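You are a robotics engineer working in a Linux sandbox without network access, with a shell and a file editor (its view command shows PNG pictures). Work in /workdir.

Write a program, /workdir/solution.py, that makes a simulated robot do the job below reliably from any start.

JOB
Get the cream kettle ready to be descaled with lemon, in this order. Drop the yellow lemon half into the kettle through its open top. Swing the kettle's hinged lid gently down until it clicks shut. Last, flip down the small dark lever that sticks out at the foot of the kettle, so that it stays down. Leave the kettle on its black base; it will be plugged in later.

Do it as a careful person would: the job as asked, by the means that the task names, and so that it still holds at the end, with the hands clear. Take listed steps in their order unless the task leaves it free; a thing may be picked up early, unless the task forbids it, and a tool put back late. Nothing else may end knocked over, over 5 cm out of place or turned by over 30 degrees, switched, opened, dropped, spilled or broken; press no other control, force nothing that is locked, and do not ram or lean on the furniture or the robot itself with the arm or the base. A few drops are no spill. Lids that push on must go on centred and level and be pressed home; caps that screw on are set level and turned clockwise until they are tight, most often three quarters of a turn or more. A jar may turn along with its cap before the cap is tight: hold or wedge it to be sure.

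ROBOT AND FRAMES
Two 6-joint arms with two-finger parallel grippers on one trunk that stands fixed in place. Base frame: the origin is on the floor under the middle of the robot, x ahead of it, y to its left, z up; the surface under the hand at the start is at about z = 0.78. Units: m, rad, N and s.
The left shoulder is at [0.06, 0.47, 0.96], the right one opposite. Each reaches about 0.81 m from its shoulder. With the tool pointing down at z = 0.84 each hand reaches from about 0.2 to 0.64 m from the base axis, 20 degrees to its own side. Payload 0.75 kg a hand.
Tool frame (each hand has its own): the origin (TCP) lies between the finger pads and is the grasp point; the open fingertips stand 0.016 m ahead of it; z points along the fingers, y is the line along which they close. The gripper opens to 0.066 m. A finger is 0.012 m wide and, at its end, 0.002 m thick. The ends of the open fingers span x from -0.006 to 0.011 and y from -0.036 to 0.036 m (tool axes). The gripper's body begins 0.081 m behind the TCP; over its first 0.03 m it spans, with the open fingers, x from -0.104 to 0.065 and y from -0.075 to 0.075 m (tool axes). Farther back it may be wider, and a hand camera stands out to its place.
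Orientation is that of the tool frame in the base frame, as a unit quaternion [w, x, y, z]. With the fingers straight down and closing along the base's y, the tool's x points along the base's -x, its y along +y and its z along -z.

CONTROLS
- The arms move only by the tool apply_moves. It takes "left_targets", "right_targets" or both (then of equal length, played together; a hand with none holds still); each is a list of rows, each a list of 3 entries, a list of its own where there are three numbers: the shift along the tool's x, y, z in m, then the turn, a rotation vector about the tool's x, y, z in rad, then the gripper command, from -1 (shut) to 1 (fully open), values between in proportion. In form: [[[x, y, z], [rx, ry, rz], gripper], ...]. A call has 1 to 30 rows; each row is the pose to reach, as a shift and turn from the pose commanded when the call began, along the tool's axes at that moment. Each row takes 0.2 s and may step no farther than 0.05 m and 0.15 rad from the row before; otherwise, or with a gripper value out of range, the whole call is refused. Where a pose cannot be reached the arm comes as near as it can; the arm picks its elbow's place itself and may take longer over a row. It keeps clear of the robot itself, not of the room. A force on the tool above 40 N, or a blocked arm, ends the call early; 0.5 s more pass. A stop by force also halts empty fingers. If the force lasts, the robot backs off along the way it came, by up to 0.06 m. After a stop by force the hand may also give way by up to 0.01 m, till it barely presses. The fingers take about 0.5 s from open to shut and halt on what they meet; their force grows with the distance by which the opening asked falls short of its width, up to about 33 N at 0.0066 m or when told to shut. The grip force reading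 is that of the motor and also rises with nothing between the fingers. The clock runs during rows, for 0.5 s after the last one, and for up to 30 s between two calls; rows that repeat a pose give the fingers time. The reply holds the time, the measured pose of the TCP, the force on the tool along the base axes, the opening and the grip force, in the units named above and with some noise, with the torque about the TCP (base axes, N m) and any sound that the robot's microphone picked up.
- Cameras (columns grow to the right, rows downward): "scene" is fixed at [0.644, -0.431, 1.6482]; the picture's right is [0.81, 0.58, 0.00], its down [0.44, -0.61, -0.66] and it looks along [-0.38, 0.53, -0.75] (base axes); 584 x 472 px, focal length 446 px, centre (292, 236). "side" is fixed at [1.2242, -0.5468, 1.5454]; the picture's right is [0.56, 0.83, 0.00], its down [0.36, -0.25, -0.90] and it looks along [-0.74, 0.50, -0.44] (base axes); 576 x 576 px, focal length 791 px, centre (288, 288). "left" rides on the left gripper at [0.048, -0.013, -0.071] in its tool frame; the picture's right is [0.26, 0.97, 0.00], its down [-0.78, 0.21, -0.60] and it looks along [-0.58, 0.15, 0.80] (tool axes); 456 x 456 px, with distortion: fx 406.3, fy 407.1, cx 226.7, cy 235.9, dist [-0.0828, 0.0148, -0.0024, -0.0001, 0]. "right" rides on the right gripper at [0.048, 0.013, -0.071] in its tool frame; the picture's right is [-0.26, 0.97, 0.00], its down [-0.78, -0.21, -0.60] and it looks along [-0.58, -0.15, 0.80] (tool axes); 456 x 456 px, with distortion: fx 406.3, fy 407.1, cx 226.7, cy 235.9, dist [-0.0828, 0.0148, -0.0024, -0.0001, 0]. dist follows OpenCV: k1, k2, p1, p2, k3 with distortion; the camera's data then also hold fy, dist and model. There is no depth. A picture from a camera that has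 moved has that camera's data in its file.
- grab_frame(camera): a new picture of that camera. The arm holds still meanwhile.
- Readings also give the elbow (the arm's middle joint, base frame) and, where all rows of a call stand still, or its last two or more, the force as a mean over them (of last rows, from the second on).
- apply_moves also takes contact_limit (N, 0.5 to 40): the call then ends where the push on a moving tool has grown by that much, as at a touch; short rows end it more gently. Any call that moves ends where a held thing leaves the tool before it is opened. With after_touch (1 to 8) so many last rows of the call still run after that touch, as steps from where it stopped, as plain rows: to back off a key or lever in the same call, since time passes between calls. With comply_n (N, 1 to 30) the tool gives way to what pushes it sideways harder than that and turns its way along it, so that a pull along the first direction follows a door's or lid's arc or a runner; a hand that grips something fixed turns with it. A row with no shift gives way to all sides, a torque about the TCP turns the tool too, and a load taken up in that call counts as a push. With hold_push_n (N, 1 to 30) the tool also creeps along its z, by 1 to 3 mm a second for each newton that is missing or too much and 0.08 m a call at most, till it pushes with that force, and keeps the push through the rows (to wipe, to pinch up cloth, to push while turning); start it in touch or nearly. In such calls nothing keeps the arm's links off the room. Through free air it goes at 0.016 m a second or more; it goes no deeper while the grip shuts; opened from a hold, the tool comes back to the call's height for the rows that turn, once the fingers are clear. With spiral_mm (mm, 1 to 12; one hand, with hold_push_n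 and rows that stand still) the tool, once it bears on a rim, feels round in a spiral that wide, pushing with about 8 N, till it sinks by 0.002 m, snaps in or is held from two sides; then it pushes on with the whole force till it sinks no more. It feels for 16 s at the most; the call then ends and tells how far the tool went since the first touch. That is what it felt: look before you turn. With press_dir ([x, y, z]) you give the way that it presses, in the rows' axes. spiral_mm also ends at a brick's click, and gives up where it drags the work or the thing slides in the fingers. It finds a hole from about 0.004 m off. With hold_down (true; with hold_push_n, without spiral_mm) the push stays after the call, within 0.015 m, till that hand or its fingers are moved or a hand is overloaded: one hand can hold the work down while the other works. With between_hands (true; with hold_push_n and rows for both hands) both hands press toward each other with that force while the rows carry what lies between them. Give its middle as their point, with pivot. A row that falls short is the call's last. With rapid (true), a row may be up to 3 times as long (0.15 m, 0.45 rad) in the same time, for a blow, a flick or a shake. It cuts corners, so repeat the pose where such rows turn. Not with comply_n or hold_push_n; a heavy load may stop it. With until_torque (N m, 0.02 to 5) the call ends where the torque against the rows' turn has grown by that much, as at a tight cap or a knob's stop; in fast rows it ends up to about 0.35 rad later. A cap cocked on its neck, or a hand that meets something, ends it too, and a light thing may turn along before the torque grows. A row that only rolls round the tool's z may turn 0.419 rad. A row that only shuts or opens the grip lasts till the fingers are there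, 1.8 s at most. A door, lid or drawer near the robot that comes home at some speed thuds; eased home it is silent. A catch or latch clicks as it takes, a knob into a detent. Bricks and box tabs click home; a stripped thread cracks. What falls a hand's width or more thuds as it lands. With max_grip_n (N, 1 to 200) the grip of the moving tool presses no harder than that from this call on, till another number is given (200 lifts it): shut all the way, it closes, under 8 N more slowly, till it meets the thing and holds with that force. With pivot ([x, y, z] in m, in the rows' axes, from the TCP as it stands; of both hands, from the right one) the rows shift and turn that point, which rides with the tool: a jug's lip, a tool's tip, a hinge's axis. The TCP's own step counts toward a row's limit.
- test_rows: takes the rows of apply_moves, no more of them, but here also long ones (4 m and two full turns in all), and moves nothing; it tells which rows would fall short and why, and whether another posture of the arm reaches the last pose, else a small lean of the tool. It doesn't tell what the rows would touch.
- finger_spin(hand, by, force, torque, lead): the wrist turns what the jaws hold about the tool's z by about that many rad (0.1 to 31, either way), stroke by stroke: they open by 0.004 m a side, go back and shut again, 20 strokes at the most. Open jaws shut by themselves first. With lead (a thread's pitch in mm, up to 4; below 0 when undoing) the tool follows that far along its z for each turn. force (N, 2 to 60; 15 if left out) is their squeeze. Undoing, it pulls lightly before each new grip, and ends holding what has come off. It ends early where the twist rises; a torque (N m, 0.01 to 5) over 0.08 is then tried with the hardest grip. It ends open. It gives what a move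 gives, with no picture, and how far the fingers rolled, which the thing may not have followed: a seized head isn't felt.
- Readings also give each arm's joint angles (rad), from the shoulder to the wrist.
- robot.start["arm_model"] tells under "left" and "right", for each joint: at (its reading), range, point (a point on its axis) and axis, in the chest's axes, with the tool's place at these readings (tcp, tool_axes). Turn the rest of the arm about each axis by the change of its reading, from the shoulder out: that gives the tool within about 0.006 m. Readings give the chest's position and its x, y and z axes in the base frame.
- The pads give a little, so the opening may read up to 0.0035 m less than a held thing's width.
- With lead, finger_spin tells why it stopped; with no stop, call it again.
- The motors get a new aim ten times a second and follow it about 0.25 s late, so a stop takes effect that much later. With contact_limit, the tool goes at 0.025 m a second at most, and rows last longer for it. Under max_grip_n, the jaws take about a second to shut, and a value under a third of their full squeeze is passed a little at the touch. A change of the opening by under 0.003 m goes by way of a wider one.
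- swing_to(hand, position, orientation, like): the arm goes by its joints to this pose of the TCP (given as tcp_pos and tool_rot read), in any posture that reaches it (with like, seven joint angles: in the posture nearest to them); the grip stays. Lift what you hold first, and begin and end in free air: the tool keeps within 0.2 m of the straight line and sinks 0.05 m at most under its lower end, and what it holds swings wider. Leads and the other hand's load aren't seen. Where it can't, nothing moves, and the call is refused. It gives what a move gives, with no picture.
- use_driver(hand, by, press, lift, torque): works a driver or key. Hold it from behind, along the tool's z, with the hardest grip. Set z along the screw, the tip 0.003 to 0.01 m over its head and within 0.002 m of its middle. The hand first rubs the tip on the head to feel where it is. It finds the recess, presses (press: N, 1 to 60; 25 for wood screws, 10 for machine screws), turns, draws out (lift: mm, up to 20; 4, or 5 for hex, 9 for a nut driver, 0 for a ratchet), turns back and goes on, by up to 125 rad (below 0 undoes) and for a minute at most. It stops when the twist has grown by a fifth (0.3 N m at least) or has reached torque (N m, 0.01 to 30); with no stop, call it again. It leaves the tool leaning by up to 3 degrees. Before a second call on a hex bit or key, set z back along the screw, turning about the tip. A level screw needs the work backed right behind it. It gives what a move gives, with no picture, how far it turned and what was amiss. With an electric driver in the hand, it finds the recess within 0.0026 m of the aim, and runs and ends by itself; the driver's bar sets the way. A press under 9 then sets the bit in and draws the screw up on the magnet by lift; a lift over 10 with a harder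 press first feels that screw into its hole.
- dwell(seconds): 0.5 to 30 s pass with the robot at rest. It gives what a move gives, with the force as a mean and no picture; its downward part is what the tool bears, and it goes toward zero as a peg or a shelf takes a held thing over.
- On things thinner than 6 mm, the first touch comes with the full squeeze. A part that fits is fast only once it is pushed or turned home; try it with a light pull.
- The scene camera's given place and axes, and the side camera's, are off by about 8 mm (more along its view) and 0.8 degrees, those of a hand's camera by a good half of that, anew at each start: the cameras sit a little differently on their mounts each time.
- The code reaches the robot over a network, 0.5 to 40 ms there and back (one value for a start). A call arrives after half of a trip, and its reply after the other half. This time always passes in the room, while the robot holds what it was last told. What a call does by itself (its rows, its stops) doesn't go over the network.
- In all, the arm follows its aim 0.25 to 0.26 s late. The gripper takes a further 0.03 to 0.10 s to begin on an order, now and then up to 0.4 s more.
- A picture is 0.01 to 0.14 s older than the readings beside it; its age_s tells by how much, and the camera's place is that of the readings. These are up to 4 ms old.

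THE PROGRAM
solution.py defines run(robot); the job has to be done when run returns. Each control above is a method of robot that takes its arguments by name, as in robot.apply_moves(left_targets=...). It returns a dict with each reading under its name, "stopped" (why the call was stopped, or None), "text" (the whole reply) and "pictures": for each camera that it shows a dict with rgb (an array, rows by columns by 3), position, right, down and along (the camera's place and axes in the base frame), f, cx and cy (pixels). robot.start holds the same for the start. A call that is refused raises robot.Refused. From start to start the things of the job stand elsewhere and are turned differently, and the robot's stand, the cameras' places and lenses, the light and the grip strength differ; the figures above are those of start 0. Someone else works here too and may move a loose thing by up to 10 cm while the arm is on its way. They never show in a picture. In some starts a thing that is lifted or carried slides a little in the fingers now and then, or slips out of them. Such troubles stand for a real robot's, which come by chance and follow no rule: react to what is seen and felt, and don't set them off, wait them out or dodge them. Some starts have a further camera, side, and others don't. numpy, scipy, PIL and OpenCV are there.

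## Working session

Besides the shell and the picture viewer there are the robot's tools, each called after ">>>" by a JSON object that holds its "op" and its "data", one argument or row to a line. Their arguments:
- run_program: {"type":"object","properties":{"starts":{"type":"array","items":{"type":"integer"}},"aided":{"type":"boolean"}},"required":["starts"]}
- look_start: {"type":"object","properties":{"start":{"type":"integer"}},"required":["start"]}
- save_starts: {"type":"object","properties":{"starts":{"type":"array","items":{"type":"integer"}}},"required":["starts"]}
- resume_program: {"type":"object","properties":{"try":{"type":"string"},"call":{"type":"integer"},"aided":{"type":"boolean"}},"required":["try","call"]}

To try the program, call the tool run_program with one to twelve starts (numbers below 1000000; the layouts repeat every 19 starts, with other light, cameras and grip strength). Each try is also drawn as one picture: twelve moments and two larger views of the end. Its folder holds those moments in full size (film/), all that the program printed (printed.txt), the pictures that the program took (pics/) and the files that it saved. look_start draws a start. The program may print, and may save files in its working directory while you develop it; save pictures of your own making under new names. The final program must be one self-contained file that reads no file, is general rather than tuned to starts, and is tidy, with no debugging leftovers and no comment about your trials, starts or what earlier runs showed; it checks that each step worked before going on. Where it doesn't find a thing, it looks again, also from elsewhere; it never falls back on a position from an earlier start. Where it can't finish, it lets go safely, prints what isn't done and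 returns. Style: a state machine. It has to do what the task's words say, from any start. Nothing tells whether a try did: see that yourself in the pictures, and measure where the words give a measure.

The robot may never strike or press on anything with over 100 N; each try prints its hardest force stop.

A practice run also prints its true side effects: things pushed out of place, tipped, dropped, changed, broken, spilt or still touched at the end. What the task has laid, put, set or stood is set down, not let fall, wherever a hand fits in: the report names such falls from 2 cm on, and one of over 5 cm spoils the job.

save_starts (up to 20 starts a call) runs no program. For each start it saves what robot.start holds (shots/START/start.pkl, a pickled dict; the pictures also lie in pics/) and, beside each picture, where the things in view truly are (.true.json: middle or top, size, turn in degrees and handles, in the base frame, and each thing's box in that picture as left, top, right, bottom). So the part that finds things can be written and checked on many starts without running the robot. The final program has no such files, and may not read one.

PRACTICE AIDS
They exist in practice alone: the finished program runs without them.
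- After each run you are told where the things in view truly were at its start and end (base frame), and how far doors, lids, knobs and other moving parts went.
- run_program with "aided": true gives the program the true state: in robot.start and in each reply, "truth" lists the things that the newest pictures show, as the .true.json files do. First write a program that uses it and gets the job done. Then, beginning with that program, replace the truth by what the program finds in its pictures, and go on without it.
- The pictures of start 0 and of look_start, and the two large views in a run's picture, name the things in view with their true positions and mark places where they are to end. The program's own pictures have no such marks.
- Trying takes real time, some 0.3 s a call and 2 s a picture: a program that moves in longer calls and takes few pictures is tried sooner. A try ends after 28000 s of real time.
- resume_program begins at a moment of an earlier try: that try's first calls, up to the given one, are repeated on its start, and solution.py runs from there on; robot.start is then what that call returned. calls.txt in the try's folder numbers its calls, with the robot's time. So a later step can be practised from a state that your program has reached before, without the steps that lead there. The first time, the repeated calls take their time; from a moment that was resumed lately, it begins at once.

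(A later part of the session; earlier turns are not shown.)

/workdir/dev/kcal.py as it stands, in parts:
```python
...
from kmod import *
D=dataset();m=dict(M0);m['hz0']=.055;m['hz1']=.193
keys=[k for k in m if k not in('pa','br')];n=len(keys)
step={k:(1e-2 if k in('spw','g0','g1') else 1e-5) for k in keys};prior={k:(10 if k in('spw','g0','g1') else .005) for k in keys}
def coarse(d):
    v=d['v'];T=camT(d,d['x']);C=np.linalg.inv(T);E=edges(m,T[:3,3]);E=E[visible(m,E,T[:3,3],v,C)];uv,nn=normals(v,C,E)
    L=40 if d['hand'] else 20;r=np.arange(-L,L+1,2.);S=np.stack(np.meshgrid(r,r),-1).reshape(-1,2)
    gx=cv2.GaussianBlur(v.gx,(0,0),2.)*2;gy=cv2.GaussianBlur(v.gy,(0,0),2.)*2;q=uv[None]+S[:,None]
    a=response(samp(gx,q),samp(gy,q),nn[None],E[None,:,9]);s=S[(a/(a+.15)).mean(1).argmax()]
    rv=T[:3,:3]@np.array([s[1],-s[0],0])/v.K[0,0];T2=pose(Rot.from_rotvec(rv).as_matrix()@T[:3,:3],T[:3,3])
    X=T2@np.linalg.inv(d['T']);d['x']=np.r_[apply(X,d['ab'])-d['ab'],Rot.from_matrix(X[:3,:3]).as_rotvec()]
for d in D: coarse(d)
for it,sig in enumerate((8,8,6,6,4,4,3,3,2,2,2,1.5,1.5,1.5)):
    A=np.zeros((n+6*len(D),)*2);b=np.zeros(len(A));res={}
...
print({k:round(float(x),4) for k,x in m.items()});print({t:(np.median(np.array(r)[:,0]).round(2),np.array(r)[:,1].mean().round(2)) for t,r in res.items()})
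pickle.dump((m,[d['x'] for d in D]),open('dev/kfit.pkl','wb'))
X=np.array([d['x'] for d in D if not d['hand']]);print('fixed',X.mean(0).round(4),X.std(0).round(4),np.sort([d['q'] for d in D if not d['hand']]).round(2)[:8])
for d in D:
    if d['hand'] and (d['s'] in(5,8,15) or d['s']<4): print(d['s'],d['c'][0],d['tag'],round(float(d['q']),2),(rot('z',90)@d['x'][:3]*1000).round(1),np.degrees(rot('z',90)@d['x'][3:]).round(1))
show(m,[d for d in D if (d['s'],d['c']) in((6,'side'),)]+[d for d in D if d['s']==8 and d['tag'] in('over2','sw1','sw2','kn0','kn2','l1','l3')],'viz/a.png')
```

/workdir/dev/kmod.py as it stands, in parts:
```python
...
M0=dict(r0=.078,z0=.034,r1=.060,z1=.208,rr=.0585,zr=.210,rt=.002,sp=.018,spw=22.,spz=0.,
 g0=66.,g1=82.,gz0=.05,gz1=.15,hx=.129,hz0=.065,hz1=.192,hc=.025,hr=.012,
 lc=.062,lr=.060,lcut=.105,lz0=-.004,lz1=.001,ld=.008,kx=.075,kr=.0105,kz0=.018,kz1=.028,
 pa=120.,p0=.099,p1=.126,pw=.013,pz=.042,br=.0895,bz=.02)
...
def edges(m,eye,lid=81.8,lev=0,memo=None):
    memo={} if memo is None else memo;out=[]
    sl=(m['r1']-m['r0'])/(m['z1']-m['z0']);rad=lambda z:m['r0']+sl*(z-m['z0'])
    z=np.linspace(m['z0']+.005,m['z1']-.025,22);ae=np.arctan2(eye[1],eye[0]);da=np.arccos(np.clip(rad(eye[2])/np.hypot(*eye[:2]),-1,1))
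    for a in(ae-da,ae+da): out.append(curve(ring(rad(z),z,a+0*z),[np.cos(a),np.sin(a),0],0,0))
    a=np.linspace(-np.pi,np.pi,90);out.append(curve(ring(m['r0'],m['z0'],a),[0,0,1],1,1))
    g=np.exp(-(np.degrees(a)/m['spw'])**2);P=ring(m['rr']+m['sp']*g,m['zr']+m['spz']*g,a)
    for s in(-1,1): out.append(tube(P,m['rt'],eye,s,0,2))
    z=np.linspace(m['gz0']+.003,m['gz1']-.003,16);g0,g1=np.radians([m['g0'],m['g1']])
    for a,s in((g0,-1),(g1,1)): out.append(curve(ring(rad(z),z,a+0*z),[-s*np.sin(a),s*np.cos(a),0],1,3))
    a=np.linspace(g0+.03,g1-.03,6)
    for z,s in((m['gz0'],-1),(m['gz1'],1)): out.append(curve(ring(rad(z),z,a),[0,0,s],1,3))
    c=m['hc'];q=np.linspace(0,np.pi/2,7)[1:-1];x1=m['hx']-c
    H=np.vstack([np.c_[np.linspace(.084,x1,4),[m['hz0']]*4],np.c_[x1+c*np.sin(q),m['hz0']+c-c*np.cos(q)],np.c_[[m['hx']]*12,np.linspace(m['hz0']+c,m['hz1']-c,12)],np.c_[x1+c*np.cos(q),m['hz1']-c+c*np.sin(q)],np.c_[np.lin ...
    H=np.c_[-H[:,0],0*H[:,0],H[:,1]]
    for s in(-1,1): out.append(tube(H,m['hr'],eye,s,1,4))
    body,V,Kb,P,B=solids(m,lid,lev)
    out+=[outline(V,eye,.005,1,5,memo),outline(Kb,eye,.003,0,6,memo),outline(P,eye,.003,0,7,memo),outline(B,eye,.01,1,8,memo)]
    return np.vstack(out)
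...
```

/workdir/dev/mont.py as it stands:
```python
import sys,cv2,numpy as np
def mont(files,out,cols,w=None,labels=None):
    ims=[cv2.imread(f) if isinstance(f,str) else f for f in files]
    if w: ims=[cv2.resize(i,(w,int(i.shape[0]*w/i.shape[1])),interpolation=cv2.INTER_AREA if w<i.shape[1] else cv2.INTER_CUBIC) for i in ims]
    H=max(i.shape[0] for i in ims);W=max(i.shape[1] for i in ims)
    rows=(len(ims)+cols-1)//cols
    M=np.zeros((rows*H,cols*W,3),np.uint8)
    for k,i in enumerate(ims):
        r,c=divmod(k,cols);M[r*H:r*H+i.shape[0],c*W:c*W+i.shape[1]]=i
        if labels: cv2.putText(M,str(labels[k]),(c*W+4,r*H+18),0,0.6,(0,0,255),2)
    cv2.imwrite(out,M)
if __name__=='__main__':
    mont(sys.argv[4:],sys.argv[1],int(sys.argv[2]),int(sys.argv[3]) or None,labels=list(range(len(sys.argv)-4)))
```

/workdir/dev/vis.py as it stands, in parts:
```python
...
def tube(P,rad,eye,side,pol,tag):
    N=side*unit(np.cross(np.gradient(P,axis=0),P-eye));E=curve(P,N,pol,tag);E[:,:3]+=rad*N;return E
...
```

View /workdir/viz/a.png

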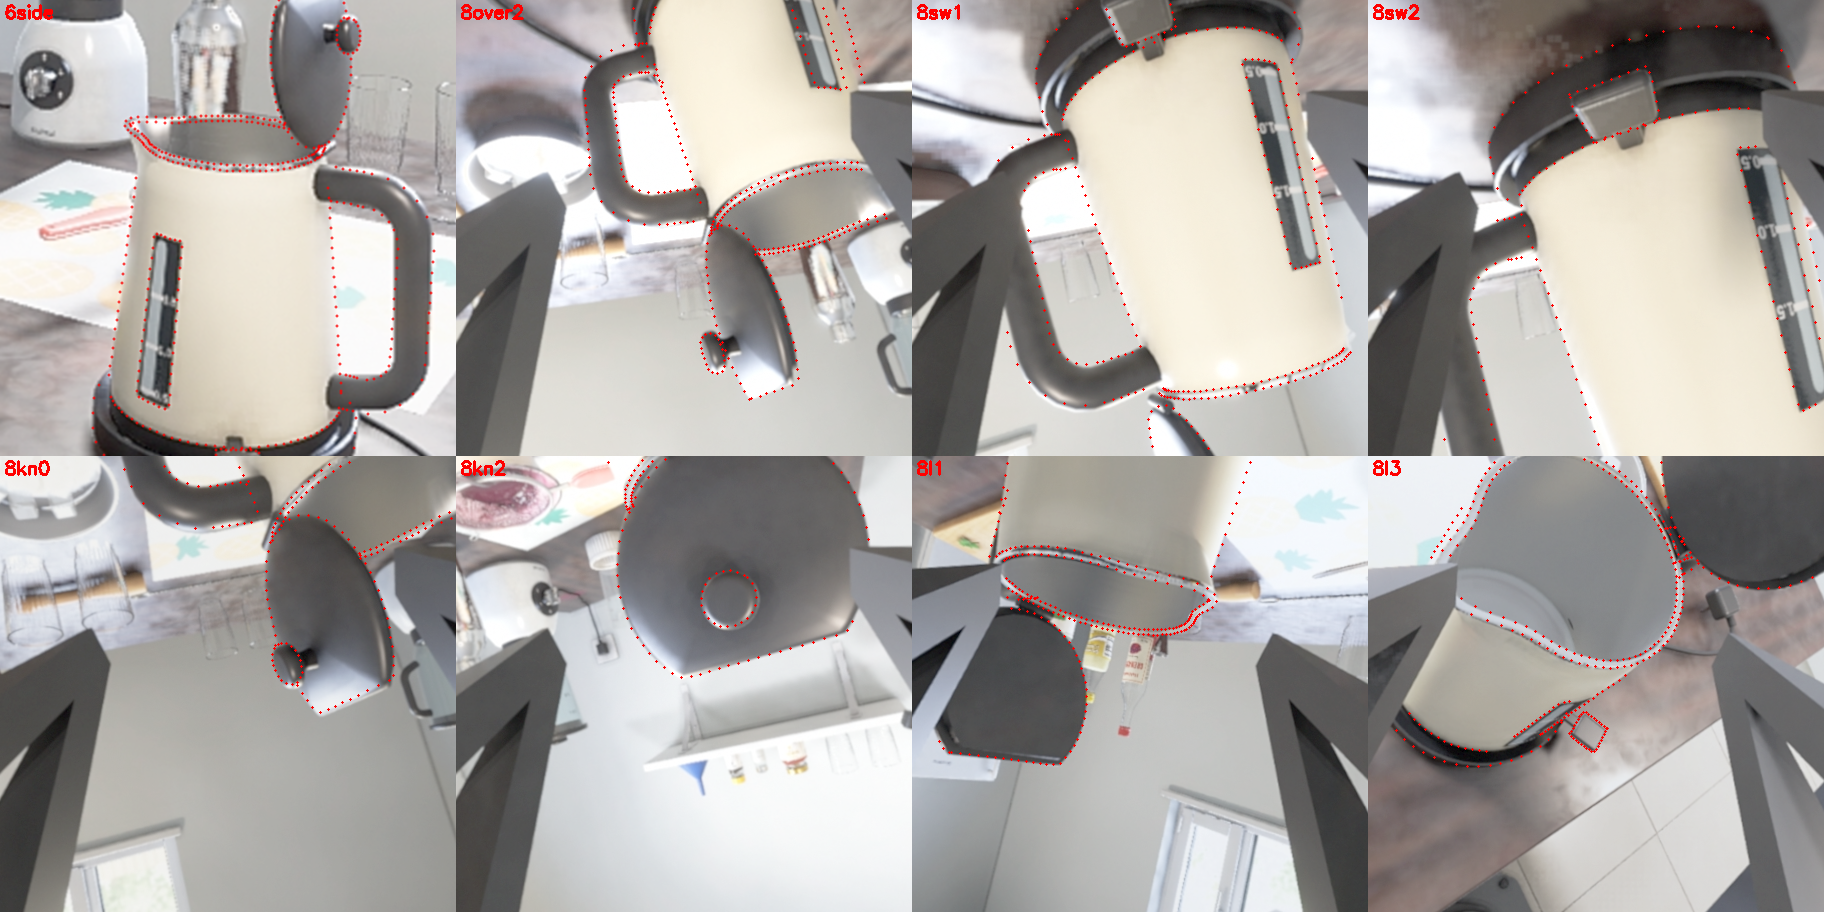

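```bash
cd /workdir; export OMP_NUM_THREADS=1 OPENBLAS_NUM_THREADS=1; python3 - <<'E'
s=open('dev/kmod.py').read()
a=s.index("    c=m['hc'];");b=s.index("    for s in(-1,1): out.append(tube(H")
s=s[:a]+"""    from scipy.interpolate import CubicSpline
    Q=np.array([[m[f'hx{i}'],0,m[f'hy{i}']] for i in range(9)]);H=CubicSpline(np.array([0,1,2,3,5.5,8,9,10,11.5]),Q)(np.linspace(0,11.5,40))
"""+s[b:]
s=s.replace("g=np.exp(-(np.degrees(a)/m['spw'])**2)","g=np.exp(-np.abs(np.degrees(a)/m['spw'])**m['spe'])")
open('dev/kmod.py','w').write(s)
s=open('dev/kcal.py').read()
s=s.replace("m=dict(M0);m['hz0']=.055;m['hz1']=.193","""m,X0=pickle.load(open('dev/kfit.pkl','rb'));m['spe']=2.
for k in('hx','hz0','hz1','hc'): del m[k]
for i,(x,z) in enumerate([(.084,.0555),(.101,.057),(.118,.068),(.1245,.086),(.1246,.125),(.1245,.164),(.118,.182),(.101,.193),(.072,.1946)]): m[f'hx{i}']=-x;m[f'hy{i}']=z
for k in('lc','lcut','kx'): m[k]+=.0012""")
s=s.replace("not in('pa','br')","not in('pa','br','hx0','hx1','hy3','hy4','hy5','hx7','hx8','hy2','hy6','kx')").replace("'spw','g0','g1'","'spw','g0','g1','spe'")
s=s.replace("for d in D: coarse(d)","""for d,x in zip(D,X0): d['x']=x
for i,d in enumerate(D):
    if (d['s'],d['tag']) in((8,'over2'),(8,'kn0'),(15,'kn0')): d['x']=[e for e in D if e['s']==d['s'] and e['tag']=='over'][0]['x'].copy()
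D=[d for d in D if (d['s'],d['tag']) not in((15,'sw1'),(15,'sw2'))]""")
s=s.replace("(8,8,6,6,4,4,3,3,2,2,2,1.5,1.5,1.5)","(6,4,4,3,3,2,2,2,1.5,1.5)").replace("open('dev/kfit.pkl','wb')","open('dev/kfit2.pkl','wb')").replace("(d['s'] in(5,8,15) or d['s']<4)","d['s']==8")
open('dev/kcal2.py','w').write(s)
E
time python3 dev/kcal2.py
```

```text
{'r0': 0.0796, 'z0': 0.0337, 'r1': 0.0602, 'z1': 0.2081, 'rr': 0.0573, 'zr': 0.2111, 'rt': 0.0018, 'sp': 0.0203, 'spw': 17.3579, 'spz': 0.0013, 'g0': 67.9154, 'g1': 87.9401, 'gz0': 0.0511, 'gz1': 0.1611, 'hr': 0.0105, 'lc': 0.0613, 'lr': 0.0576, 'lcut': 0.1026, 'lz0': -0.0047, 'lz1': 0.0022, 'ld': 0.0079, 'kx': 0.0745, 'kr': 0.0117, 'kz0': 0.0187, 'kz1': 0.0266, 'pa': 120.0, 'p0': 0.097, 'p1': 0.1247, 'pw': 0.0128, 'pz': 0.0422, 'br': 0.0895, 'bz': 0.0201, 'spe': 2.0091, 'hx0': -0.084, 'hy0': 0.054, 'hx1': -0.101, 'hy1': 0.0586, 'hx2': -0.1194, 'hy2': 0.068, 'hx3': -0.1255, 'hy3': 0.086, 'hx4': -0.1242, 'hy4': 0.125, 'hx5': -0.1222, 'hy5': 0.164, 'hx6': -0.1175, 'hy6': 0.182, 'hx7': -0.101, 'hy7': 0.1932, 'hx8': -0.072, 'hy8': 0.1938}
{0: (np.float64(0.61), np.float64(0.52)), 1: (np.float64(0.17), np.float64(0.85)), 2: (np.float64(0.7), np.float64(0.61)), 3: (np.float64(0.29), np.float64(0.82)), 4: (np.float64(0.58), np.float64(0.65)), 5: (np.float64(0.51), np.float64(0.63)), 6: (np.float64(0.63), np.float64(0.58)), 7: (np.float64(0.57), np.float64(0.51)), 8: (np.float64(1.21), np.float64(0.42))}
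fixed [ 0.0004  0.0006  0.0013 -0.0002 -0.0013 -0.0013] [0.0023 0.003  0.003  0.0051 0.0043 0.0038] [0.49 0.49 0.51 0.52 0.52 0.53 0.53 0.54]
8 r start 0.6 [ 1.8  1.  -2.3] [ 0.9  0.6 -2.7]
8 r over 0.6 [-1.1  0.2 -2.7] [ 1.1  0.2 -2.7]
8 r over2 0.58 [-1.2 -0.8 -2.9] [ 2.3  1.  -2.5]
8 r sw1 0.62 [-2.2 -5.7 -0.6] [ 2.1  2.5 -2. ]
8 r sw2 0.63 [-2.7 -7.  -2. ] [ 1.6  2.7 -2.7]
8 r kn0 0.5 [-1.7  1.2 -2.4] [ 2.4  1.  -2.4]
8 r kn1 0.59 [3.5 2.1 2.6] [ 1.7  2.1 -2.6]
8 r kn2 0.65 [4.  2.3 5.7] [-0.2  2.5 -2.3]
8 r kn3 0.58 [ 1.6 -0.1  2.9] [ 0.8  0.7 -2.6]
8 l l0 0.64 [ 2.5  2.  -0. ] [-0.5  2.8  0.2]
8 l l1 0.59 [ 6.5  4.8 -1.7] [-0.3  3.   1.5]
8 l l2 0.66 [ 6.5  6.3 -4.2] [-0.4  2.5  1.3]
8 l l3 0.62 [ 7.5  6.6 -4.4] [-0.4  2.5  1.2]
8 l l4 0.57 [ 6.9  6.3 -3.9] [0.1 2.2 1.7]
real	4m13.261s
user	3m48.311s
sys	0m10.025s
```

>>> {"op": "save_starts", "data": {
  "starts": [100,101,102,103,104,105,106,107,108,109,110,111,112,113,114,115,116,117,118,119]
}}

```text
shots/100: start.pkl, pics/000_scene.true.json, pics/000_right.true.json, pics/000_left.true.json, pics/000_side.true.json
shots/101: start.pkl, pics/000_scene.true.json, pics/000_right.true.json, pics/000_left.true.json, pics/000_side.true.json
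shots/102: start.pkl, pics/000_scene.true.json, pics/000_right.true.json, pics/000_left.true.json, pics/000_side.true.json
shots/103: start.pkl, pics/000_scene.true.json, pics/000_right.true.json, pics/000_left.true.json, pics/000_side.true.json
shots/104: start.pkl, pics/000_scene.true.json, pics/000_right.true.json, pics/000_left.true.json, pics/000_side.true.json
shots/105: start.pkl, pics/000_scene.true.json, pics/000_right.true.json, pics/000_left.true.json, pics/000_side.true.json
shots/106: start.pkl, pics/000_scene.true.json, pics/000_right.true.json, pics/000_left.true.json, pics/000_side.true.json
shots/107: start.pkl, pics/000_scene.true.json, pics/000_right.true.json, pics/000_left.true.json, pics/000_side.true.json
shots/108: start.pkl, pics/000_scene.true.json, pics/000_right.true.json, pics/000_left.true.json, pics/000_side.true.json
shots/109: start.pkl, pics/000_scene.true.json, pics/000_right.true.json, pics/000_left.true.json, pics/000_side.true.json
shots/110: start.pkl, pics/000_scene.true.json, pics/000_right.true.json, pics/000_left.true.json, pics/000_side.true.json
shots/111: start.pkl, pics/000_scene.true.json, pics/000_right.true.json, pics/000_left.true.json, pics/000_side.true.json
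shots/112: start.pkl, pics/000_scene.true.json, pics/000_right.true.json, pics/000_left.true.json, pics/000_side.true.json
shots/113: start.pkl, pics/000_scene.true.json, pics/000_right.true.json, pics/000_left.true.json, pics/000_side.true.json
shots/114: start.pkl, pics/000_scene.true.json, pics/000_right.true.json, pics/000_left.true.json, pics/000_side.true.json
shots/115: start.pkl, pics/000_scene.true.json, pics/000_right.true.json, pics/000_left.true.json, pics/000_side.true.json
shots/116: start.pkl, pics/000_scene.true.json, pics/000_right.true.json, pics/000_left.true.json, pics/000_side.true.json
shots/117: start.pkl, pics/000_scene.true.json, pics/000_right.true.json, pics/000_left.true.json, pics/000_side.true.json
shots/118: start.pkl, pics/000_scene.true.json, pics/000_right.true.json, pics/000_left.true.json, pics/000_side.true.json
shots/119: start.pkl, pics/000_scene.true.json, pics/000_right.true.json, pics/000_left.true.json, pics/000_side.true.json
```

>>> {"op": "save_starts", "data": {
  "starts": [120,121,122,123,124,125,126,127,128,129,130,131,132,133,134,135,136,137,138,139]
}}

```text
shots/120: start.pkl, pics/000_scene.true.json, pics/000_right.true.json, pics/000_left.true.json, pics/000_side.true.json
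shots/121: start.pkl, pics/000_scene.true.json, pics/000_right.true.json, pics/000_left.true.json, pics/000_side.true.json
shots/122: start.pkl, pics/000_scene.true.json, pics/000_right.true.json, pics/000_left.true.json, pics/000_side.true.json
shots/123: start.pkl, pics/000_scene.true.json, pics/000_right.true.json, pics/000_left.true.json, pics/000_side.true.json
shots/124: start.pkl, pics/000_scene.true.json, pics/000_right.true.json, pics/000_left.true.json, pics/000_side.true.json
shots/125: start.pkl, pics/000_scene.true.json, pics/000_right.true.json, pics/000_left.true.json, pics/000_side.true.json
shots/126: start.pkl, pics/000_scene.true.json, pics/000_right.true.json, pics/000_left.true.json, pics/000_side.true.json
shots/127: start.pkl, pics/000_scene.true.json, pics/000_right.true.json, pics/000_left.true.json, pics/000_side.true.json
shots/128: start.pkl, pics/000_scene.true.json, pics/000_right.true.json, pics/000_left.true.json, pics/000_side.true.json
shots/129: start.pkl, pics/000_scene.true.json, pics/000_right.true.json, pics/000_left.true.json, pics/000_side.true.json
shots/130: start.pkl, pics/000_scene.true.json, pics/000_right.true.json, pics/000_left.true.json, pics/000_side.true.json
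shots/131: start.pkl, pics/000_scene.true.json, pics/000_right.true.json, pics/000_left.true.json, pics/000_side.true.json
shots/132: start.pkl, pics/000_scene.true.json, pics/000_right.true.json, pics/000_left.true.json, pics/000_side.true.json
shots/133: start.pkl, pics/000_scene.true.json, pics/000_right.true.json, pics/000_left.true.json, pics/000_side.true.json
shots/134: start.pkl, pics/000_scene.true.json, pics/000_right.true.json, pics/000_left.true.json, pics/000_side.true.json
shots/135: start.pkl, pics/000_scene.true.json, pics/000_right.true.json, pics/000_left.true.json, pics/000_side.true.json
shots/136: start.pkl, pics/000_scene.true.json, pics/000_right.true.json, pics/000_left.true.json, pics/000_side.true.json
shots/137: start.pkl, pics/000_scene.true.json, pics/000_right.true.json, pics/000_left.true.json, pics/000_side.true.json
shots/138: start.pkl, pics/000_scene.true.json, pics/000_right.true.json, pics/000_left.true.json, pics/000_side.true.json
shots/139: start.pkl, pics/000_scene.true.json, pics/000_right.true.json, pics/000_left.true.json, pics/000_side.true.json
```

```bash
mkdir -p /workdir/src; cd /workdir; cat > src/10_vision.py <<'E'
"""Get the kettle ready for descaling: lemon half in, lid shut, lever down.

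The fixed cameras tell roughly where things are. Before each step the working
hand fits an outline model of the kettle to its own picture, which tells where
its fingers truly are, and the step is then made relative to the kettle.

Lengths are in metres and angles in degrees. Poses are 4 x 4 matrices.
"""
import itertools
from collections import Counter, namedtuple

import cv2
import numpy as np
from scipy.interpolate import CubicSpline
from scipy.spatial import ConvexHull
from scipy.spatial.transform import Rotation

COUNTER_Z = 0.78
WORK_AREA = ((0.20, 0.80), (-0.55, 0.60))
UP = np.array([0.0, 0.0, 1.0])


# ------------------------------------------------------------------ geometry

def unit(v):
    return v / np.maximum(np.linalg.norm(v, axis=-1, keepdims=True), 1e-12)


def turn(axis, degrees):
    return Rotation.from_euler(axis, degrees, degrees=True).as_matrix()


def pose(rotation=np.eye(3), position=(0, 0, 0)):
    matrix = np.eye(4)
    matrix[:3, :3], matrix[:3, 3] = rotation, position
    return matrix


def inverse(matrix):
    return pose(matrix[:3, :3].T, -matrix[:3, :3].T @ matrix[:3, 3])


def apply(matrix, points):
    return np.asarray(points) @ matrix[:3, :3].T + matrix[:3, 3]


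def nudge(twist, about):
    """The pose that turns by twist[3:] (rad) about a point and shifts by twist[:3]."""
    rotation = Rotation.from_rotvec(twist[3:]).as_matrix()
    return pose(rotation, twist[:3] + about - rotation @ about)


def bearing(vector):
    return np.degrees(np.arctan2(vector[1], vector[0]))


def heading(degrees):
    return turn("z", degrees)[:, 0]


def ring(radius, height, angles, centre=0.0):
    return np.stack([centre + radius * np.cos(angles), radius * np.sin(angles),
                     height + 0 * angles], axis=-1)


def lathe(profile, centre=0.0, count=48):
    angles = np.linspace(0, 2 * np.pi, count, endpoint=False)
    return np.vstack([ring(radius, height, angles, centre) for radius, height in profile])


# -------------------------------------------------------------------- shapes
# The kettle's frame: origin on the counter under its axis, x toward the spout.
# An outline has one row per sample: point, tangent, outward direction, contrast
# (1: brighter outside, 0: either way) and the part that it belongs to.

WALL, FOOT, RIM, GAUGE, HANDLE, LID, KNOB, LEVER, BASE, FINGER = range(10)

RIM_Z, RIM_RADIUS, BASE_RADIUS = 0.211, 0.0573, 0.0895
LID_OPEN, LEVER_DOWN = 82.0, 14.0
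LEVER_BEARING = 120.0
KNOB_CENTRE = np.array([0.0745, 0.0, 0.0227])
PADDLE_TOP = np.array([0.039, 0.0, 0.004])
LEMON_RADIUS, LEMON_HEIGHT = 0.0255, 0.033
FULL_OPENING = 0.066


def wall_radius(height):
    return 0.0796 - 0.1112 * (height - 0.0337)


def lid_frame(angle):
    return pose(turn("y", -angle), [-0.062, 0, 0.215])


def lever_frame(angle):
    return pose(turn("z", LEVER_BEARING)) @ pose(turn("y", angle), [0.0726, 0, 0.038])


class Solid:
    """A convex body."""

    def __init__(self, vertices):
        self.vertices = np.array(vertices, float)
        self.faces = np.unique(ConvexHull(self.vertices).equations.round(6), axis=0)

    def hides(self, points, eye, frame=np.eye(4), margin=0.0012):
        """Which of the points lie behind it, seen from the eye."""
        points, eye = apply(inverse(frame), points), apply(inverse(frame), eye)
        height = points @ self.faces[:, :3].T + self.faces[:, 3] + margin
        rate = (eye - points) @ self.faces[:, :3].T
        crossing = -height / np.where(np.abs(rate) < 1e-12, 1e-12, rate)
        enters = np.where(rate < 0, crossing, 0).max(axis=1)
        leaves = np.where(rate >= 0, crossing, 1).min(axis=1)
        return enters < leaves

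    def distance(self, points, frame=np.eye(4)):
        """A lower bound on how far each point is from it; negative inside."""
        points = apply(inverse(frame), points)
        return (points @ self.faces[:, :3].T + self.faces[:, 3]).max(axis=1)

    def outline(self, eye, frame, spacing, contrast, part):
        vertices = apply(frame, self.vertices)
        centre = vertices.mean(axis=0)
        along = unit(centre - eye)
        across = unit(np.cross(along, np.eye(3)[np.abs(along).argmin()]))
        rays = vertices - eye
        flat = rays @ np.array([across, np.cross(along, across)]).T / (rays @ along)[:, None]
        start = ConvexHull(flat).vertices
        end = np.roll(start, -1)
        run = np.r_[0, np.cumsum(np.linalg.norm(flat[end] - flat[start], axis=1))]
        stations = np.arange(0, run[-1], spacing / np.linalg.norm(centre - eye))
        side = np.searchsorted(run, stations, "right") - 1
        share = ((stations - run[side]) / np.diff(run)[side])[:, None]
        tangents = vertices[end[side]] - vertices[start[side]]
        points = vertices[start[side]] + share * tangents
        return edge(points, unit(points - centre), contrast, part, tangents)


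def edge(points, outward, contrast, part, tangents=None):
    tangents = np.gradient(points, axis=0) if tangents is None else tangents
    return np.hstack([points, unit(tangents), np.broadcast_to(outward, points.shape),
                      np.tile([contrast, part], (len(points), 1))])


def tube_outline(spine, radius, eye, contrast, part):
    tangents = np.gradient(spine, axis=0)
    outward = unit(np.cross(tangents, spine - eye))
    return np.vstack([edge(spine + side * radius * outward, side * outward, contrast, part, tangents)
                      for side in (-1, 1)])


BODY_SOLID = Solid(lathe([(0.0796, 0.016), (0.0796, 0.0337), (0.0602, 0.208)], count=32))
BASE_SOLID = Solid(lathe([(BASE_RADIUS, 0.001), (BASE_RADIUS, 0.02)], count=60))
LID_SOLID = Solid(np.minimum(lathe([(0.0566, -0.0047), (0.0576, -0.0012), (0.0566, 0.0022),
                                    (0.0403, 0.0065), (0.0173, 0.0095)], 0.0613, 60), [0.1026, 1, 1]))
KNOB_SOLID = Solid(lathe([(0.0094, 0.0187), (0.0114, 0.0211), (0.0114, 0.0242), (0.0094, 0.0266)],
                         KNOB_CENTRE[0], 36))
PADDLE_SOLID = Solid(list(itertools.product((0.0244, 0.0521), (-0.0128, 0.0128), (-0.0018, 0.0042))))
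HANDLE_RADIUS = 0.0105
HANDLE_SPINE = CubicSpline(
    [0, 1, 2, 3, 5.5, 8, 9, 10, 11.5],
    [[-0.084, 0, 0.054], [-0.101, 0, 0.0586], [-0.1194, 0, 0.068], [-0.1255, 0, 0.086],
     [-0.1242, 0, 0.125], [-0.1222, 0, 0.164], [-0.1175, 0, 0.182], [-0.101, 0, 0.1932],
     [-0.072, 0, 0.1938]])(np.linspace(0, 11.5, 36))
LEMON_DOME = lathe([(LEMON_RADIUS * np.cos(a), LEMON_HEIGHT * np.sin(a))
                    for a in np.linspace(0, 1.5, 12)], count=32)


def kettle_outline(eye, lid, lever):
    """The kettle's edges that can be seen from the eye, with lid and lever at these angles."""
    pieces = []
    heights = np.linspace(0.039, 0.183, 22)
    half_turn = np.arccos(np.clip(wall_radius(eye[2]) / max(np.hypot(*eye[:2]), 1e-6), -1, 1))
    for angle in np.arctan2(eye[1], eye[0]) + half_turn * np.array([-1, 1]):
        pieces.append(edge(ring(wall_radius(heights), heights, angle + 0 * heights),
                           [np.cos(angle), np.sin(angle), 0], 0, WALL))
    around = np.linspace(-np.pi, np.pi, 90)
    pieces.append(edge(ring(wall_radius(0.0337), 0.0337, around), UP, 1, FOOT))
    around = np.linspace(-np.pi, np.pi, 64)
    spout = np.exp(-(np.degrees(around) / 17.4) ** 2)
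    pieces.append(tube_outline(ring(RIM_RADIUS + 0.0203 * spout, RIM_Z + 0.0013 * spout, around),
                               0.0018, eye, 0, RIM))
    heights = np.linspace(0.054, 0.158, 16)
    for angle, side in ((np.radians(68), -1), (np.radians(88), 1)):
        pieces.append(edge(ring(wall_radius(heights), heights, angle + 0 * heights),
                           [-side * np.sin(angle), side * np.cos(angle), 0], 1, GAUGE))
    for height, side in ((0.051, -1), (0.161, 1)):
        pieces.append(edge(ring(wall_radius(height), height, np.radians(np.linspace(70, 86, 6))),
                           side * UP, 1, GAUGE))
    pieces += [tube_outline(HANDLE_SPINE, HANDLE_RADIUS, eye, 1, HANDLE),
               LID_SOLID.outline(eye, lid_frame(lid), 0.005, 1, LID),
               KNOB_SOLID.outline(eye, lid_frame(lid), 0.003, 0, KNOB),
               PADDLE_SOLID.outline(eye, lever_frame(lever), 0.003, 0, LEVER),
               BASE_SOLID.outline(eye, np.eye(4), 0.015, 1, BASE)]
    edges = np.vstack(pieces)
    points, part = edges[:, :3], edges[:, 10]
    sight = unit(eye - points)
    facing = (unit(points * [1, 1, 0]) * sight).sum(axis=1) + 0.1 * sight[:, 2]
    hidden = np.isin(part, (FOOT, GAUGE)) & (facing < 0.2)
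    hidden |= (part == RIM) & (facing < 0.1) & (eye[2] < RIM_Z + 0.014)
    hidden |= (part != RIM) & BODY_SOLID.hides(points, eye, margin=0.002)
    hidden |= (part != LID) & LID_SOLID.hides(points, eye, lid_frame(lid))
    hidden |= KNOB_SOLID.hides(points, eye, lid_frame(lid))
    hidden |= PADDLE_SOLID.hides(points, eye, lever_frame(lever))
    return edges[~hidden]


def finger_outline(opening):
    """The fingers' edges as the hand's camera sees them, in the tool frame."""
    lines = [((0.0084, 0.0017, 0.016), (0.0157, 0.0175, -0.02), (1, 0, 0), 30),
             ((0.0084, 0.0, 0.016), (-0.0013, 0.0, 0.016), (0, -1, 0), 12),
             ((-0.0013, 0.0, 0.016), (-0.0177, 0.0045, -0.03), (0, -1, 0), 30)]
    pieces = []
    for side, (start, end, outward, count) in itertools.product((-1, 1), lines):
        points = np.linspace(start, end, count + 2)[1:-1] + [0, opening / 2, 0]
        mirror = np.array([1, side, 1])
        pieces.append(edge(points * mirror, outward * mirror, 1, FINGER))
    return np.vstack(pieces)


def finger_corners(opening):
    """The corners of each finger, in the tool frame."""
    corners = np.array(list(itertools.product((-0.0013, 0.0084), (0, 0.002), (0.016,)))
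                       + list(itertools.product((-0.0234, 0.021), (0.005, 0.029), (-0.046,))))
    return [(corners + [0, opening / 2, 0]) * [1, side, 1] for side in (-1, 1)]


# -------------------------------------------------------------------- vision

Fit = namedtuple("Fit", "camera quality")
Blob = namedtuple("Blob", "centre area width whole")

GOOD_FIT = 0.55
DIRECTIONS = 16


def sample(image, pixels):
    pixels = pixels.astype(np.float32)
    return cv2.remap(image, pixels[..., 0], pixels[..., 1], cv2.INTER_LINEAR)


def edge_strength(grad_x, grad_y, normals, contrast):
    """How much a gradient looks like an edge with this normal, from 0 to 1."""
    across = grad_x * normals[..., 0] + grad_y * normals[..., 1]
    along = np.abs(grad_x * normals[..., 1] - grad_y * normals[..., 0])
    excess = np.maximum(np.where(contrast == 0, np.abs(across), across) - along, 0)
    return excess / (excess + 0.15)


class View:
    """A picture without its lens distortion, ready for matching outlines.

    The methods take "camera" as the camera's pose in the frame of the points given.
    """

    def __init__(self, picture):
        self.focal = np.array([picture["f"], picture.get("fy") or picture["f"]], float)
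        self.middle = np.array([picture["cx"], picture["cy"]], float)
        self.rgb = np.ascontiguousarray(picture["rgb"], np.uint8)
        if picture.get("dist") is not None:
            lens = np.vstack([np.c_[np.diag(self.focal), self.middle], UP])
            self.rgb = cv2.undistort(self.rgb, lens, np.array(picture["dist"], float))
        axes = np.array([picture["right"], picture["down"], picture["along"]], float).T
        self.camera = pose(Rotation.from_matrix(axes).as_matrix(), picture["position"])
        self.size = np.array(self.rgb.shape[1::-1])
        self.covered = np.zeros(self.rgb.shape[:2], np.uint8)
        shade = np.sqrt(cv2.GaussianBlur(self.rgb.astype(np.float32).mean(axis=2), (0, 0), 1.0) + 8)
        self.grad_x = cv2.Sobel(shade, cv2.CV_32F, 1, 0) / 8
        self.grad_y = cv2.Sobel(shade, cv2.CV_32F, 0, 1) / 8

    def pixels(self, local):
        return local[..., :2] / np.maximum(local[..., 2:], 1e-3) * self.focal + self.middle

    def project(self, camera, points):
        return self.pixels(apply(inverse(camera), points))

    def ray(self, camera, pixel):
        return camera[:3, :3] @ unit(np.r_[(pixel - self.middle) / self.focal, 1])

    def cover(self, camera, bodies):
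        """Leave out what these convex bodies hide."""
        for corners in bodies:
            hull = cv2.convexHull(self.project(camera, corners).astype(np.int32))
            cv2.fillConvexPoly(self.covered, hull, 255)
        self.covered = cv2.dilate(self.covered, np.ones((9, 9), np.uint8))

    def shows(self, pixels):
        inside = ((pixels > 3) & (pixels < self.size - 4)).all(axis=-1)
        return inside & (sample(self.covered, np.clip(pixels, 0, self.size)[None])[0] == 0)

    def trace(self, camera, edges):
        """The pixels of an outline, and its outward normals there."""
        points = edges[:, :3]
        pixels = self.project(camera, points)
        tangents = unit(self.project(camera, points + 1e-4 * edges[:, 3:6]) - pixels)
        normals = tangents[:, ::-1] * [1, -1]
        outward = self.project(camera, points + 1e-4 * edges[:, 6:9]) - pixels
        return pixels, np.where((outward * normals).sum(axis=1, keepdims=True) < 0, -normals, normals)

    def match(self, pixels, normals, contrast, reach):
        """For each sample: how far off the likeliest edge lies (px), and how likely it is."""
        offsets = np.arange(-np.ceil(2.5 * reach) - 1, np.ceil(2.5 * reach) + 1.1, 0.5)
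        probes = pixels[:, None] + offsets[:, None] * normals[:, None]
        strength = edge_strength(sample(self.grad_x, probes), sample(self.grad_y, probes),
                                 normals[:, None], contrast[:, None])
        before, here, after = strength[:, :-2], strength[:, 1:-1], strength[:, 2:]
        peaks = offsets[1:-1] + np.clip(0.25 * (before - after)
                                        / np.minimum(before - 2 * here + after, -1e-9), -0.25, 0.25)
        likely = here * (here >= before) * (here > after) * np.exp(-0.5 * (peaks / reach) ** 2)
        best = np.arange(len(pixels)), likely.argmax(axis=1)
        return peaks[best], likely[best]

    def support(self, camera, edges, least=40):
        """How well the visible part of an outline lies on edges, from 0 to 1."""
        pixels, normals = self.trace(camera, edges)
        seen = self.shows(pixels)
        if not seen.any():
            return 0.0
        likely = self.match(pixels[seen], normals[seen], edges[seen, 9], 1.5)[1]
        return likely.sum() / max(seen.sum(), least)

    def edge_maps(self, slack):
        """Edge strength within slack pixels: a map for each direction, then for each pair."""
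        disc = cv2.getStructuringElement(cv2.MORPH_ELLIPSE, (2 * slack + 1,) * 2)
        maps = []
        for angle in np.arange(DIRECTIONS) * 2 * np.pi / DIRECTIONS:
            normal = np.array([np.cos(angle), np.sin(angle)], np.float32)
            strength = edge_strength(self.grad_x, self.grad_y, normal, 1) * (self.covered == 0)
            maps.append(cv2.GaussianBlur(cv2.dilate(strength, disc), (0, 0), slack * 0.7))
        half = DIRECTIONS // 2
        maps = np.array(maps + [np.maximum(a, b) for a, b in zip(maps[:half], maps[half:])])
        maps -= 0.8 * maps.mean(axis=(1, 2), keepdims=True)
        maps[:, [0, -1], :] = maps[:, :, [0, -1]] = maps[:, self.covered > 0] = 0
        return maps

    def rate(self, maps, camera, edges, twists, about):
        """A rough score for the outline under each of many nudges of the camera."""
        normals = self.trace(camera, edges)[1]
        index = np.rint(np.arctan2(normals[:, 1], normals[:, 0]) / (2 * np.pi) * DIRECTIONS).astype(int)
        index = np.where(edges[:, 9] == 0, DIRECTIONS + index % (DIRECTIONS // 2), index % DIRECTIONS)
        scores = []
        for batch in np.array_split(twists, 1 + len(twists) // 2000):
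            turns = Rotation.from_rotvec(batch[:, 3:]).as_matrix()
            moved = (edges[:, :3] - about - batch[:, None, :3]) @ turns + about
            pixels = np.clip(self.project(camera, moved) + 0.5, 0, self.size - 1).astype(int)
            scores.append(maps[index, pixels[..., 1], pixels[..., 0]].mean(axis=1))
        return np.concatenate(scores)

    def refine(self, camera, outline, about, doubt, twist):
        """Improve a nudge of the camera till the outline lies on the picture's edges."""
        twist = twist.copy()
        for reach in (4, 3, 2, 1.5):
            edges = outline((nudge(twist, about) @ camera)[:3, 3])
            for _ in range(3):
                moved = nudge(twist, about) @ camera
                pixels, normals = self.trace(moved, edges)
                seen = self.shows(pixels)
                if seen.sum() < 20:
                    return Fit(moved, 0.0)
                pixels, normals, points = pixels[seen], normals[seen], edges[seen, :3]
                offsets, likely = self.match(pixels, normals, edges[seen, 9], reach)
                slopes = np.array([
                    ((self.project(nudge(twist + step, about) @ camera, points) - pixels)
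                     * normals).sum(axis=1) / 1e-5 for step in 1e-5 * np.eye(6)])
                weighted = slopes * 0.2 * likely / (1 + (offsets / (0.6 * reach)) ** 2)
                twist += np.linalg.solve(weighted @ slopes.T + np.diag(doubt ** -2.0),
                                         weighted @ offsets - twist / doubt ** 2)
        moved = nudge(twist, about) @ camera
        strain = 0.002 * np.sum((twist / doubt) ** 2)
        return Fit(moved, self.support(moved, outline(moved[:3, 3])) - strain)

    def align(self, camera, outline, about, shift_doubt, turn_doubt):
        """The camera pose near the given one at which outline(eye) fits best."""
        doubt = np.repeat([shift_doubt, np.radians(turn_doubt)], 3)
        edges = outline(camera[:3, 3])
        edges = edges[(np.abs(self.project(camera, edges[:, :3]) - self.middle) < 0.65 * self.size).all(axis=1)]
        if len(edges) < 40:
            return Fit(camera, 0.0)
        edges = edges[::max(1, len(edges) // 130)]
        random = np.random.default_rng(0)
        twists = np.zeros((1, 6))
        for slack, count, scatter, keep in ((6, 20000, 1.1, 60), (4, 120, 0.25, 40), (2, 120, 0.1, 200)):
            twists = np.vstack([twists, np.repeat(twists, count, axis=0)
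                                + scatter * doubt * random.standard_normal((count * len(twists), 6))])
            scores = self.rate(self.edge_maps(slack), camera, edges, twists, about)
            twists = twists[np.argsort(0.001 * ((twists / doubt) ** 2).sum(axis=1) - scores)[:keep]]
        starts = [np.zeros(6)]
        for twist in twists:
            if len(starts) < 5 and all(np.linalg.norm((twist - other) / doubt) > 0.6 for other in starts):
                starts.append(twist)
        return max((self.refine(camera, outline, about, doubt, twist) for twist in starts),
                   key=lambda fit: fit.quality)

    def yellow_blobs(self):
        red, green, blue = cv2.split(cv2.GaussianBlur(self.rgb, (0, 0), 0.8).astype(np.float32))
        mask = (np.minimum(red, green) - blue > 0.42 * red + 8) & (green > 0.68 * red) & (green < 1.15 * red)
        mask = cv2.morphologyEx(mask.astype(np.uint8), cv2.MORPH_OPEN, np.ones((3, 3), np.uint8))
        blobs = []
        for contour in cv2.findContours(mask, cv2.RETR_EXTERNAL, cv2.CHAIN_APPROX_NONE)[0]:
            centre, area = centre_and_area(contour[:, 0])
            if area > 20 and cv2.contourArea(contour) > 0.5 * area:
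                whole = self.shows(contour[:, 0].astype(float)).all()
                blobs.append(Blob(centre, area, 2 * cv2.minEnclosingCircle(contour)[1], whole))
        return sorted(blobs, key=lambda blob: -blob.area)


def centre_and_area(pixels):
    moments = cv2.moments(cv2.convexHull(pixels.astype(np.float32)))
    return np.array([moments["m10"], moments["m01"]]) / max(moments["m00"], 1e-9), moments["m00"]


def search_kettle(view, camera, lid, lever):
    """The kettle's pose anywhere in the work area, and how well it fits."""
    def outline(eye):
        return kettle_outline(eye, lid, lever)

    def rate_around(maps, place, yaw, shifts, parts):
        local = inverse(pose(turn("z", yaw), place)) @ camera
        edges = outline(local[:3, 3])
        twists = np.c_[-shifts @ turn("z", yaw), np.zeros_like(shifts)]
        return view.rate(maps, local, edges[np.isin(edges[:, 10], parts)], twists, np.zeros(3))

    def grid(half, count):
        steps = np.linspace(-half, half, count)
        return np.array(list(itertools.product(steps, steps, [0.0])))

    distance = np.linalg.norm(camera[:3, 3] - [np.mean(WORK_AREA[0]), 0, COUNTER_Z])
    maps = view.edge_maps(int(np.clip(0.005 * view.focal[0] / distance + 0.5, 2, 6)))
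    places, scores = [], []
    for x, y in itertools.product(*(np.arange(low + 0.05, high, 0.1) for low, high in WORK_AREA)):
        cell = np.array([x, y, COUNTER_Z])
        if view.shows(view.project(camera, cell + np.outer([0.05, 0.2], UP))).any():
            places += list(cell + grid(0.046, 13))
            scores += list(rate_around(maps, cell, bearing(camera[:3, 3] - cell), grid(0.046, 13),
                                       (WALL, FOOT, RIM)))
    peaks = []
    for index in np.argsort(scores)[::-1]:
        if all(np.linalg.norm(places[index] - peak) > 0.03 for peak in peaks):
            peaks.append(places[index])
        if len(peaks) == 6:
            break
    guesses = []
    for place, yaw in itertools.product(peaks, range(0, 360, 12)):
        scores = rate_around(maps, place, yaw, grid(0.018, 7), range(BASE))
        guesses.append((scores.max(), pose(turn("z", yaw), place + grid(0.018, 7)[scores.argmax()])))
    guesses.sort(key=lambda guess: -guess[0])
    doubt = np.r_[0.02, 0.02, 0.01, np.radians([0.8, 0.8, 10])]
    fits = [view.refine(inverse(guess) @ camera, outline, np.zeros(3), doubt, np.zeros(6))
            for _, guess in guesses[:4]]
    if not fits:
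        return None, 0.0
    best = max(fits, key=lambda fit: fit.quality)
    found = camera @ inverse(best.camera)
    return pose(turn("z", bearing(found[:3, 0])), [*found[:2, 3], COUNTER_Z]), best.quality


def find_lemons(view, camera):
    """Yellow things of the lemon's size on the counter, likeliest first: (foot's middle, blob)."""
    found = []
    for blob in view.yellow_blobs():
        ray = view.ray(camera, blob.centre)
        if ray[2] > -0.1:
            continue
        distance = (COUNTER_Z + 0.4 * LEMON_HEIGHT - camera[2, 3]) / ray[2]
        foot = np.r_[(camera[:3, 3] + distance * ray)[:2], COUNTER_Z]
        size = blob.width / view.focal[0] * distance * (ray @ camera[:3, 2]) ** 1.5 / (2 * LEMON_RADIUS)
        if 0.55 < size < 1.45 and all(low < value < high for value, (low, high) in zip(foot, WORK_AREA)):
            found.append((abs(size - 1), foot, blob))
    return [(foot, blob) for _, foot, blob in sorted(found, key=lambda item: item[0])]


def fit_lemon(view, camera, foot, blob):
    """Where a lemon half, cut face down, must stand to fill this blob."""
    eye = camera[:3, 3]
    for _ in range(8):
        centre, area = centre_and_area(view.project(camera, foot + LEMON_DOME))
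        ray = unit(foot - eye) + view.ray(camera, blob.centre) - view.ray(camera, centre)
        foot = eye + unit(ray) * np.linalg.norm(foot - eye) * np.sqrt(area / blob.area)
    return foot
E
cat > dev/tv1.py <<'E'
import sys,pickle,json,time;import numpy as np
exec(open('src/10_vision.py').read())
rows=[]
for s in map(int,sys.argv[1:]):
    d=pickle.load(open(f'shots/{s}/start.pkl','rb'));t={x['name']:x for x in json.load(open(f'shots/{s}/pics/000_scene.true.json'))['things']}
    p=np.array(t['kettle lid']['pivot'])+[0,.062,0];lem=np.array(t['lemon half']['centre'])
    for c in('scene','side'):
        if c not in d['pictures']: print(s,'no side');continue
        t0=time.time();v=View(d['pictures'][c]);K,q=search_kettle(v,v.camera,82,0);e=(K[:2,3]-p[:2])*1000;y=bearing(K[:3,0])-90
        L=find_lemons(v,v.camera);le=[np.linalg.norm(f[:2]-lem[:2])*1000 for f,b in L]
        rows.append((c=='side',q,*e,y,time.time()-t0))
        if q<.5 or np.abs(e).max()>25 or abs(y)>2.5 or len(L)!=1 or le[0]>25: print(s,c,round(q,2),e.round(0),round(y,1),'lemon',np.round(le))
R=np.array(rows)
for k in(0,1): r=R[R[:,0]==k,1:];print(r.mean(0).round(2),r.std(0).round(2),r.min(0).round(2))
E
export OMP_NUM_THREADS=1 OPENBLAS_NUM_THREADS=1; (python3 dev/tv1.py $(seq 0 18) $(seq 100 109) > /tmp/a.txt 2>&1 &  python3 dev/tv1.py $(seq 110 139) > /tmp/b.txt 2>&1; wait); cat /tmp/a.txt /tmp/b.txt
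```

```text
6 side 0.68 [-8.  3.] 0.1 lemon [33.]
7 scene 0.57 [22. -4.] -0.2 lemon [32.]
18 side 0.61 [  1. -18.] 0.3 lemon [26.]
[ 0.63 -1.78  0.72 -0.19  5.56] [ 0.05 11.26  7.26  0.56  0.33] [  0.57 -23.11 -13.75  -1.33   4.92]
[ 0.66  2.18 -1.98 -0.22  5.66] [0.04 4.79 5.61 0.4  0.33] [  0.58  -8.36 -17.54  -1.18   4.84]
112 side 0.59 [20.  9.] -0.5 lemon [38.]
115 scene 0.59 [  5. -11.] -0.2 lemon [30.]
115 side 0.58 [  4. -11.] -0.5 lemon [26.]
117 side 0.56 [12.  3.] -1.4 lemon [28.]
118 side 0.59 [ 6. -5.] -2.5 lemon [35.]
120 scene 0.61 [23.  1.] -0.5 lemon [27.]
124 scene 0.63 [ 9. -7.] 0.6 lemon []
124 side 0.7 [ 8. -3.] -0.1 lemon [27.]
128 scene 0.63 [-17.   1.] -0.2 lemon [28.]
128 side 0.62 [12.  3.] -0.9 lemon [33.]
129 scene 0.67 [28. -1.] 1.2 lemon [32.]
131 side 0.66 [-19. -10.] 0.6 lemon [35.]
[ 0.65  2.88 -0.32 -0.06  5.62] [ 0.04 11.4   7.39  0.66  0.39] [  0.57 -19.08 -13.22  -1.54   4.65]
[ 0.64  3.01 -2.15 -0.44  5.51] [0.04 7.59 5.33 0.63 0.4 ] [  0.56 -18.91 -12.48  -2.53   4.71]
```

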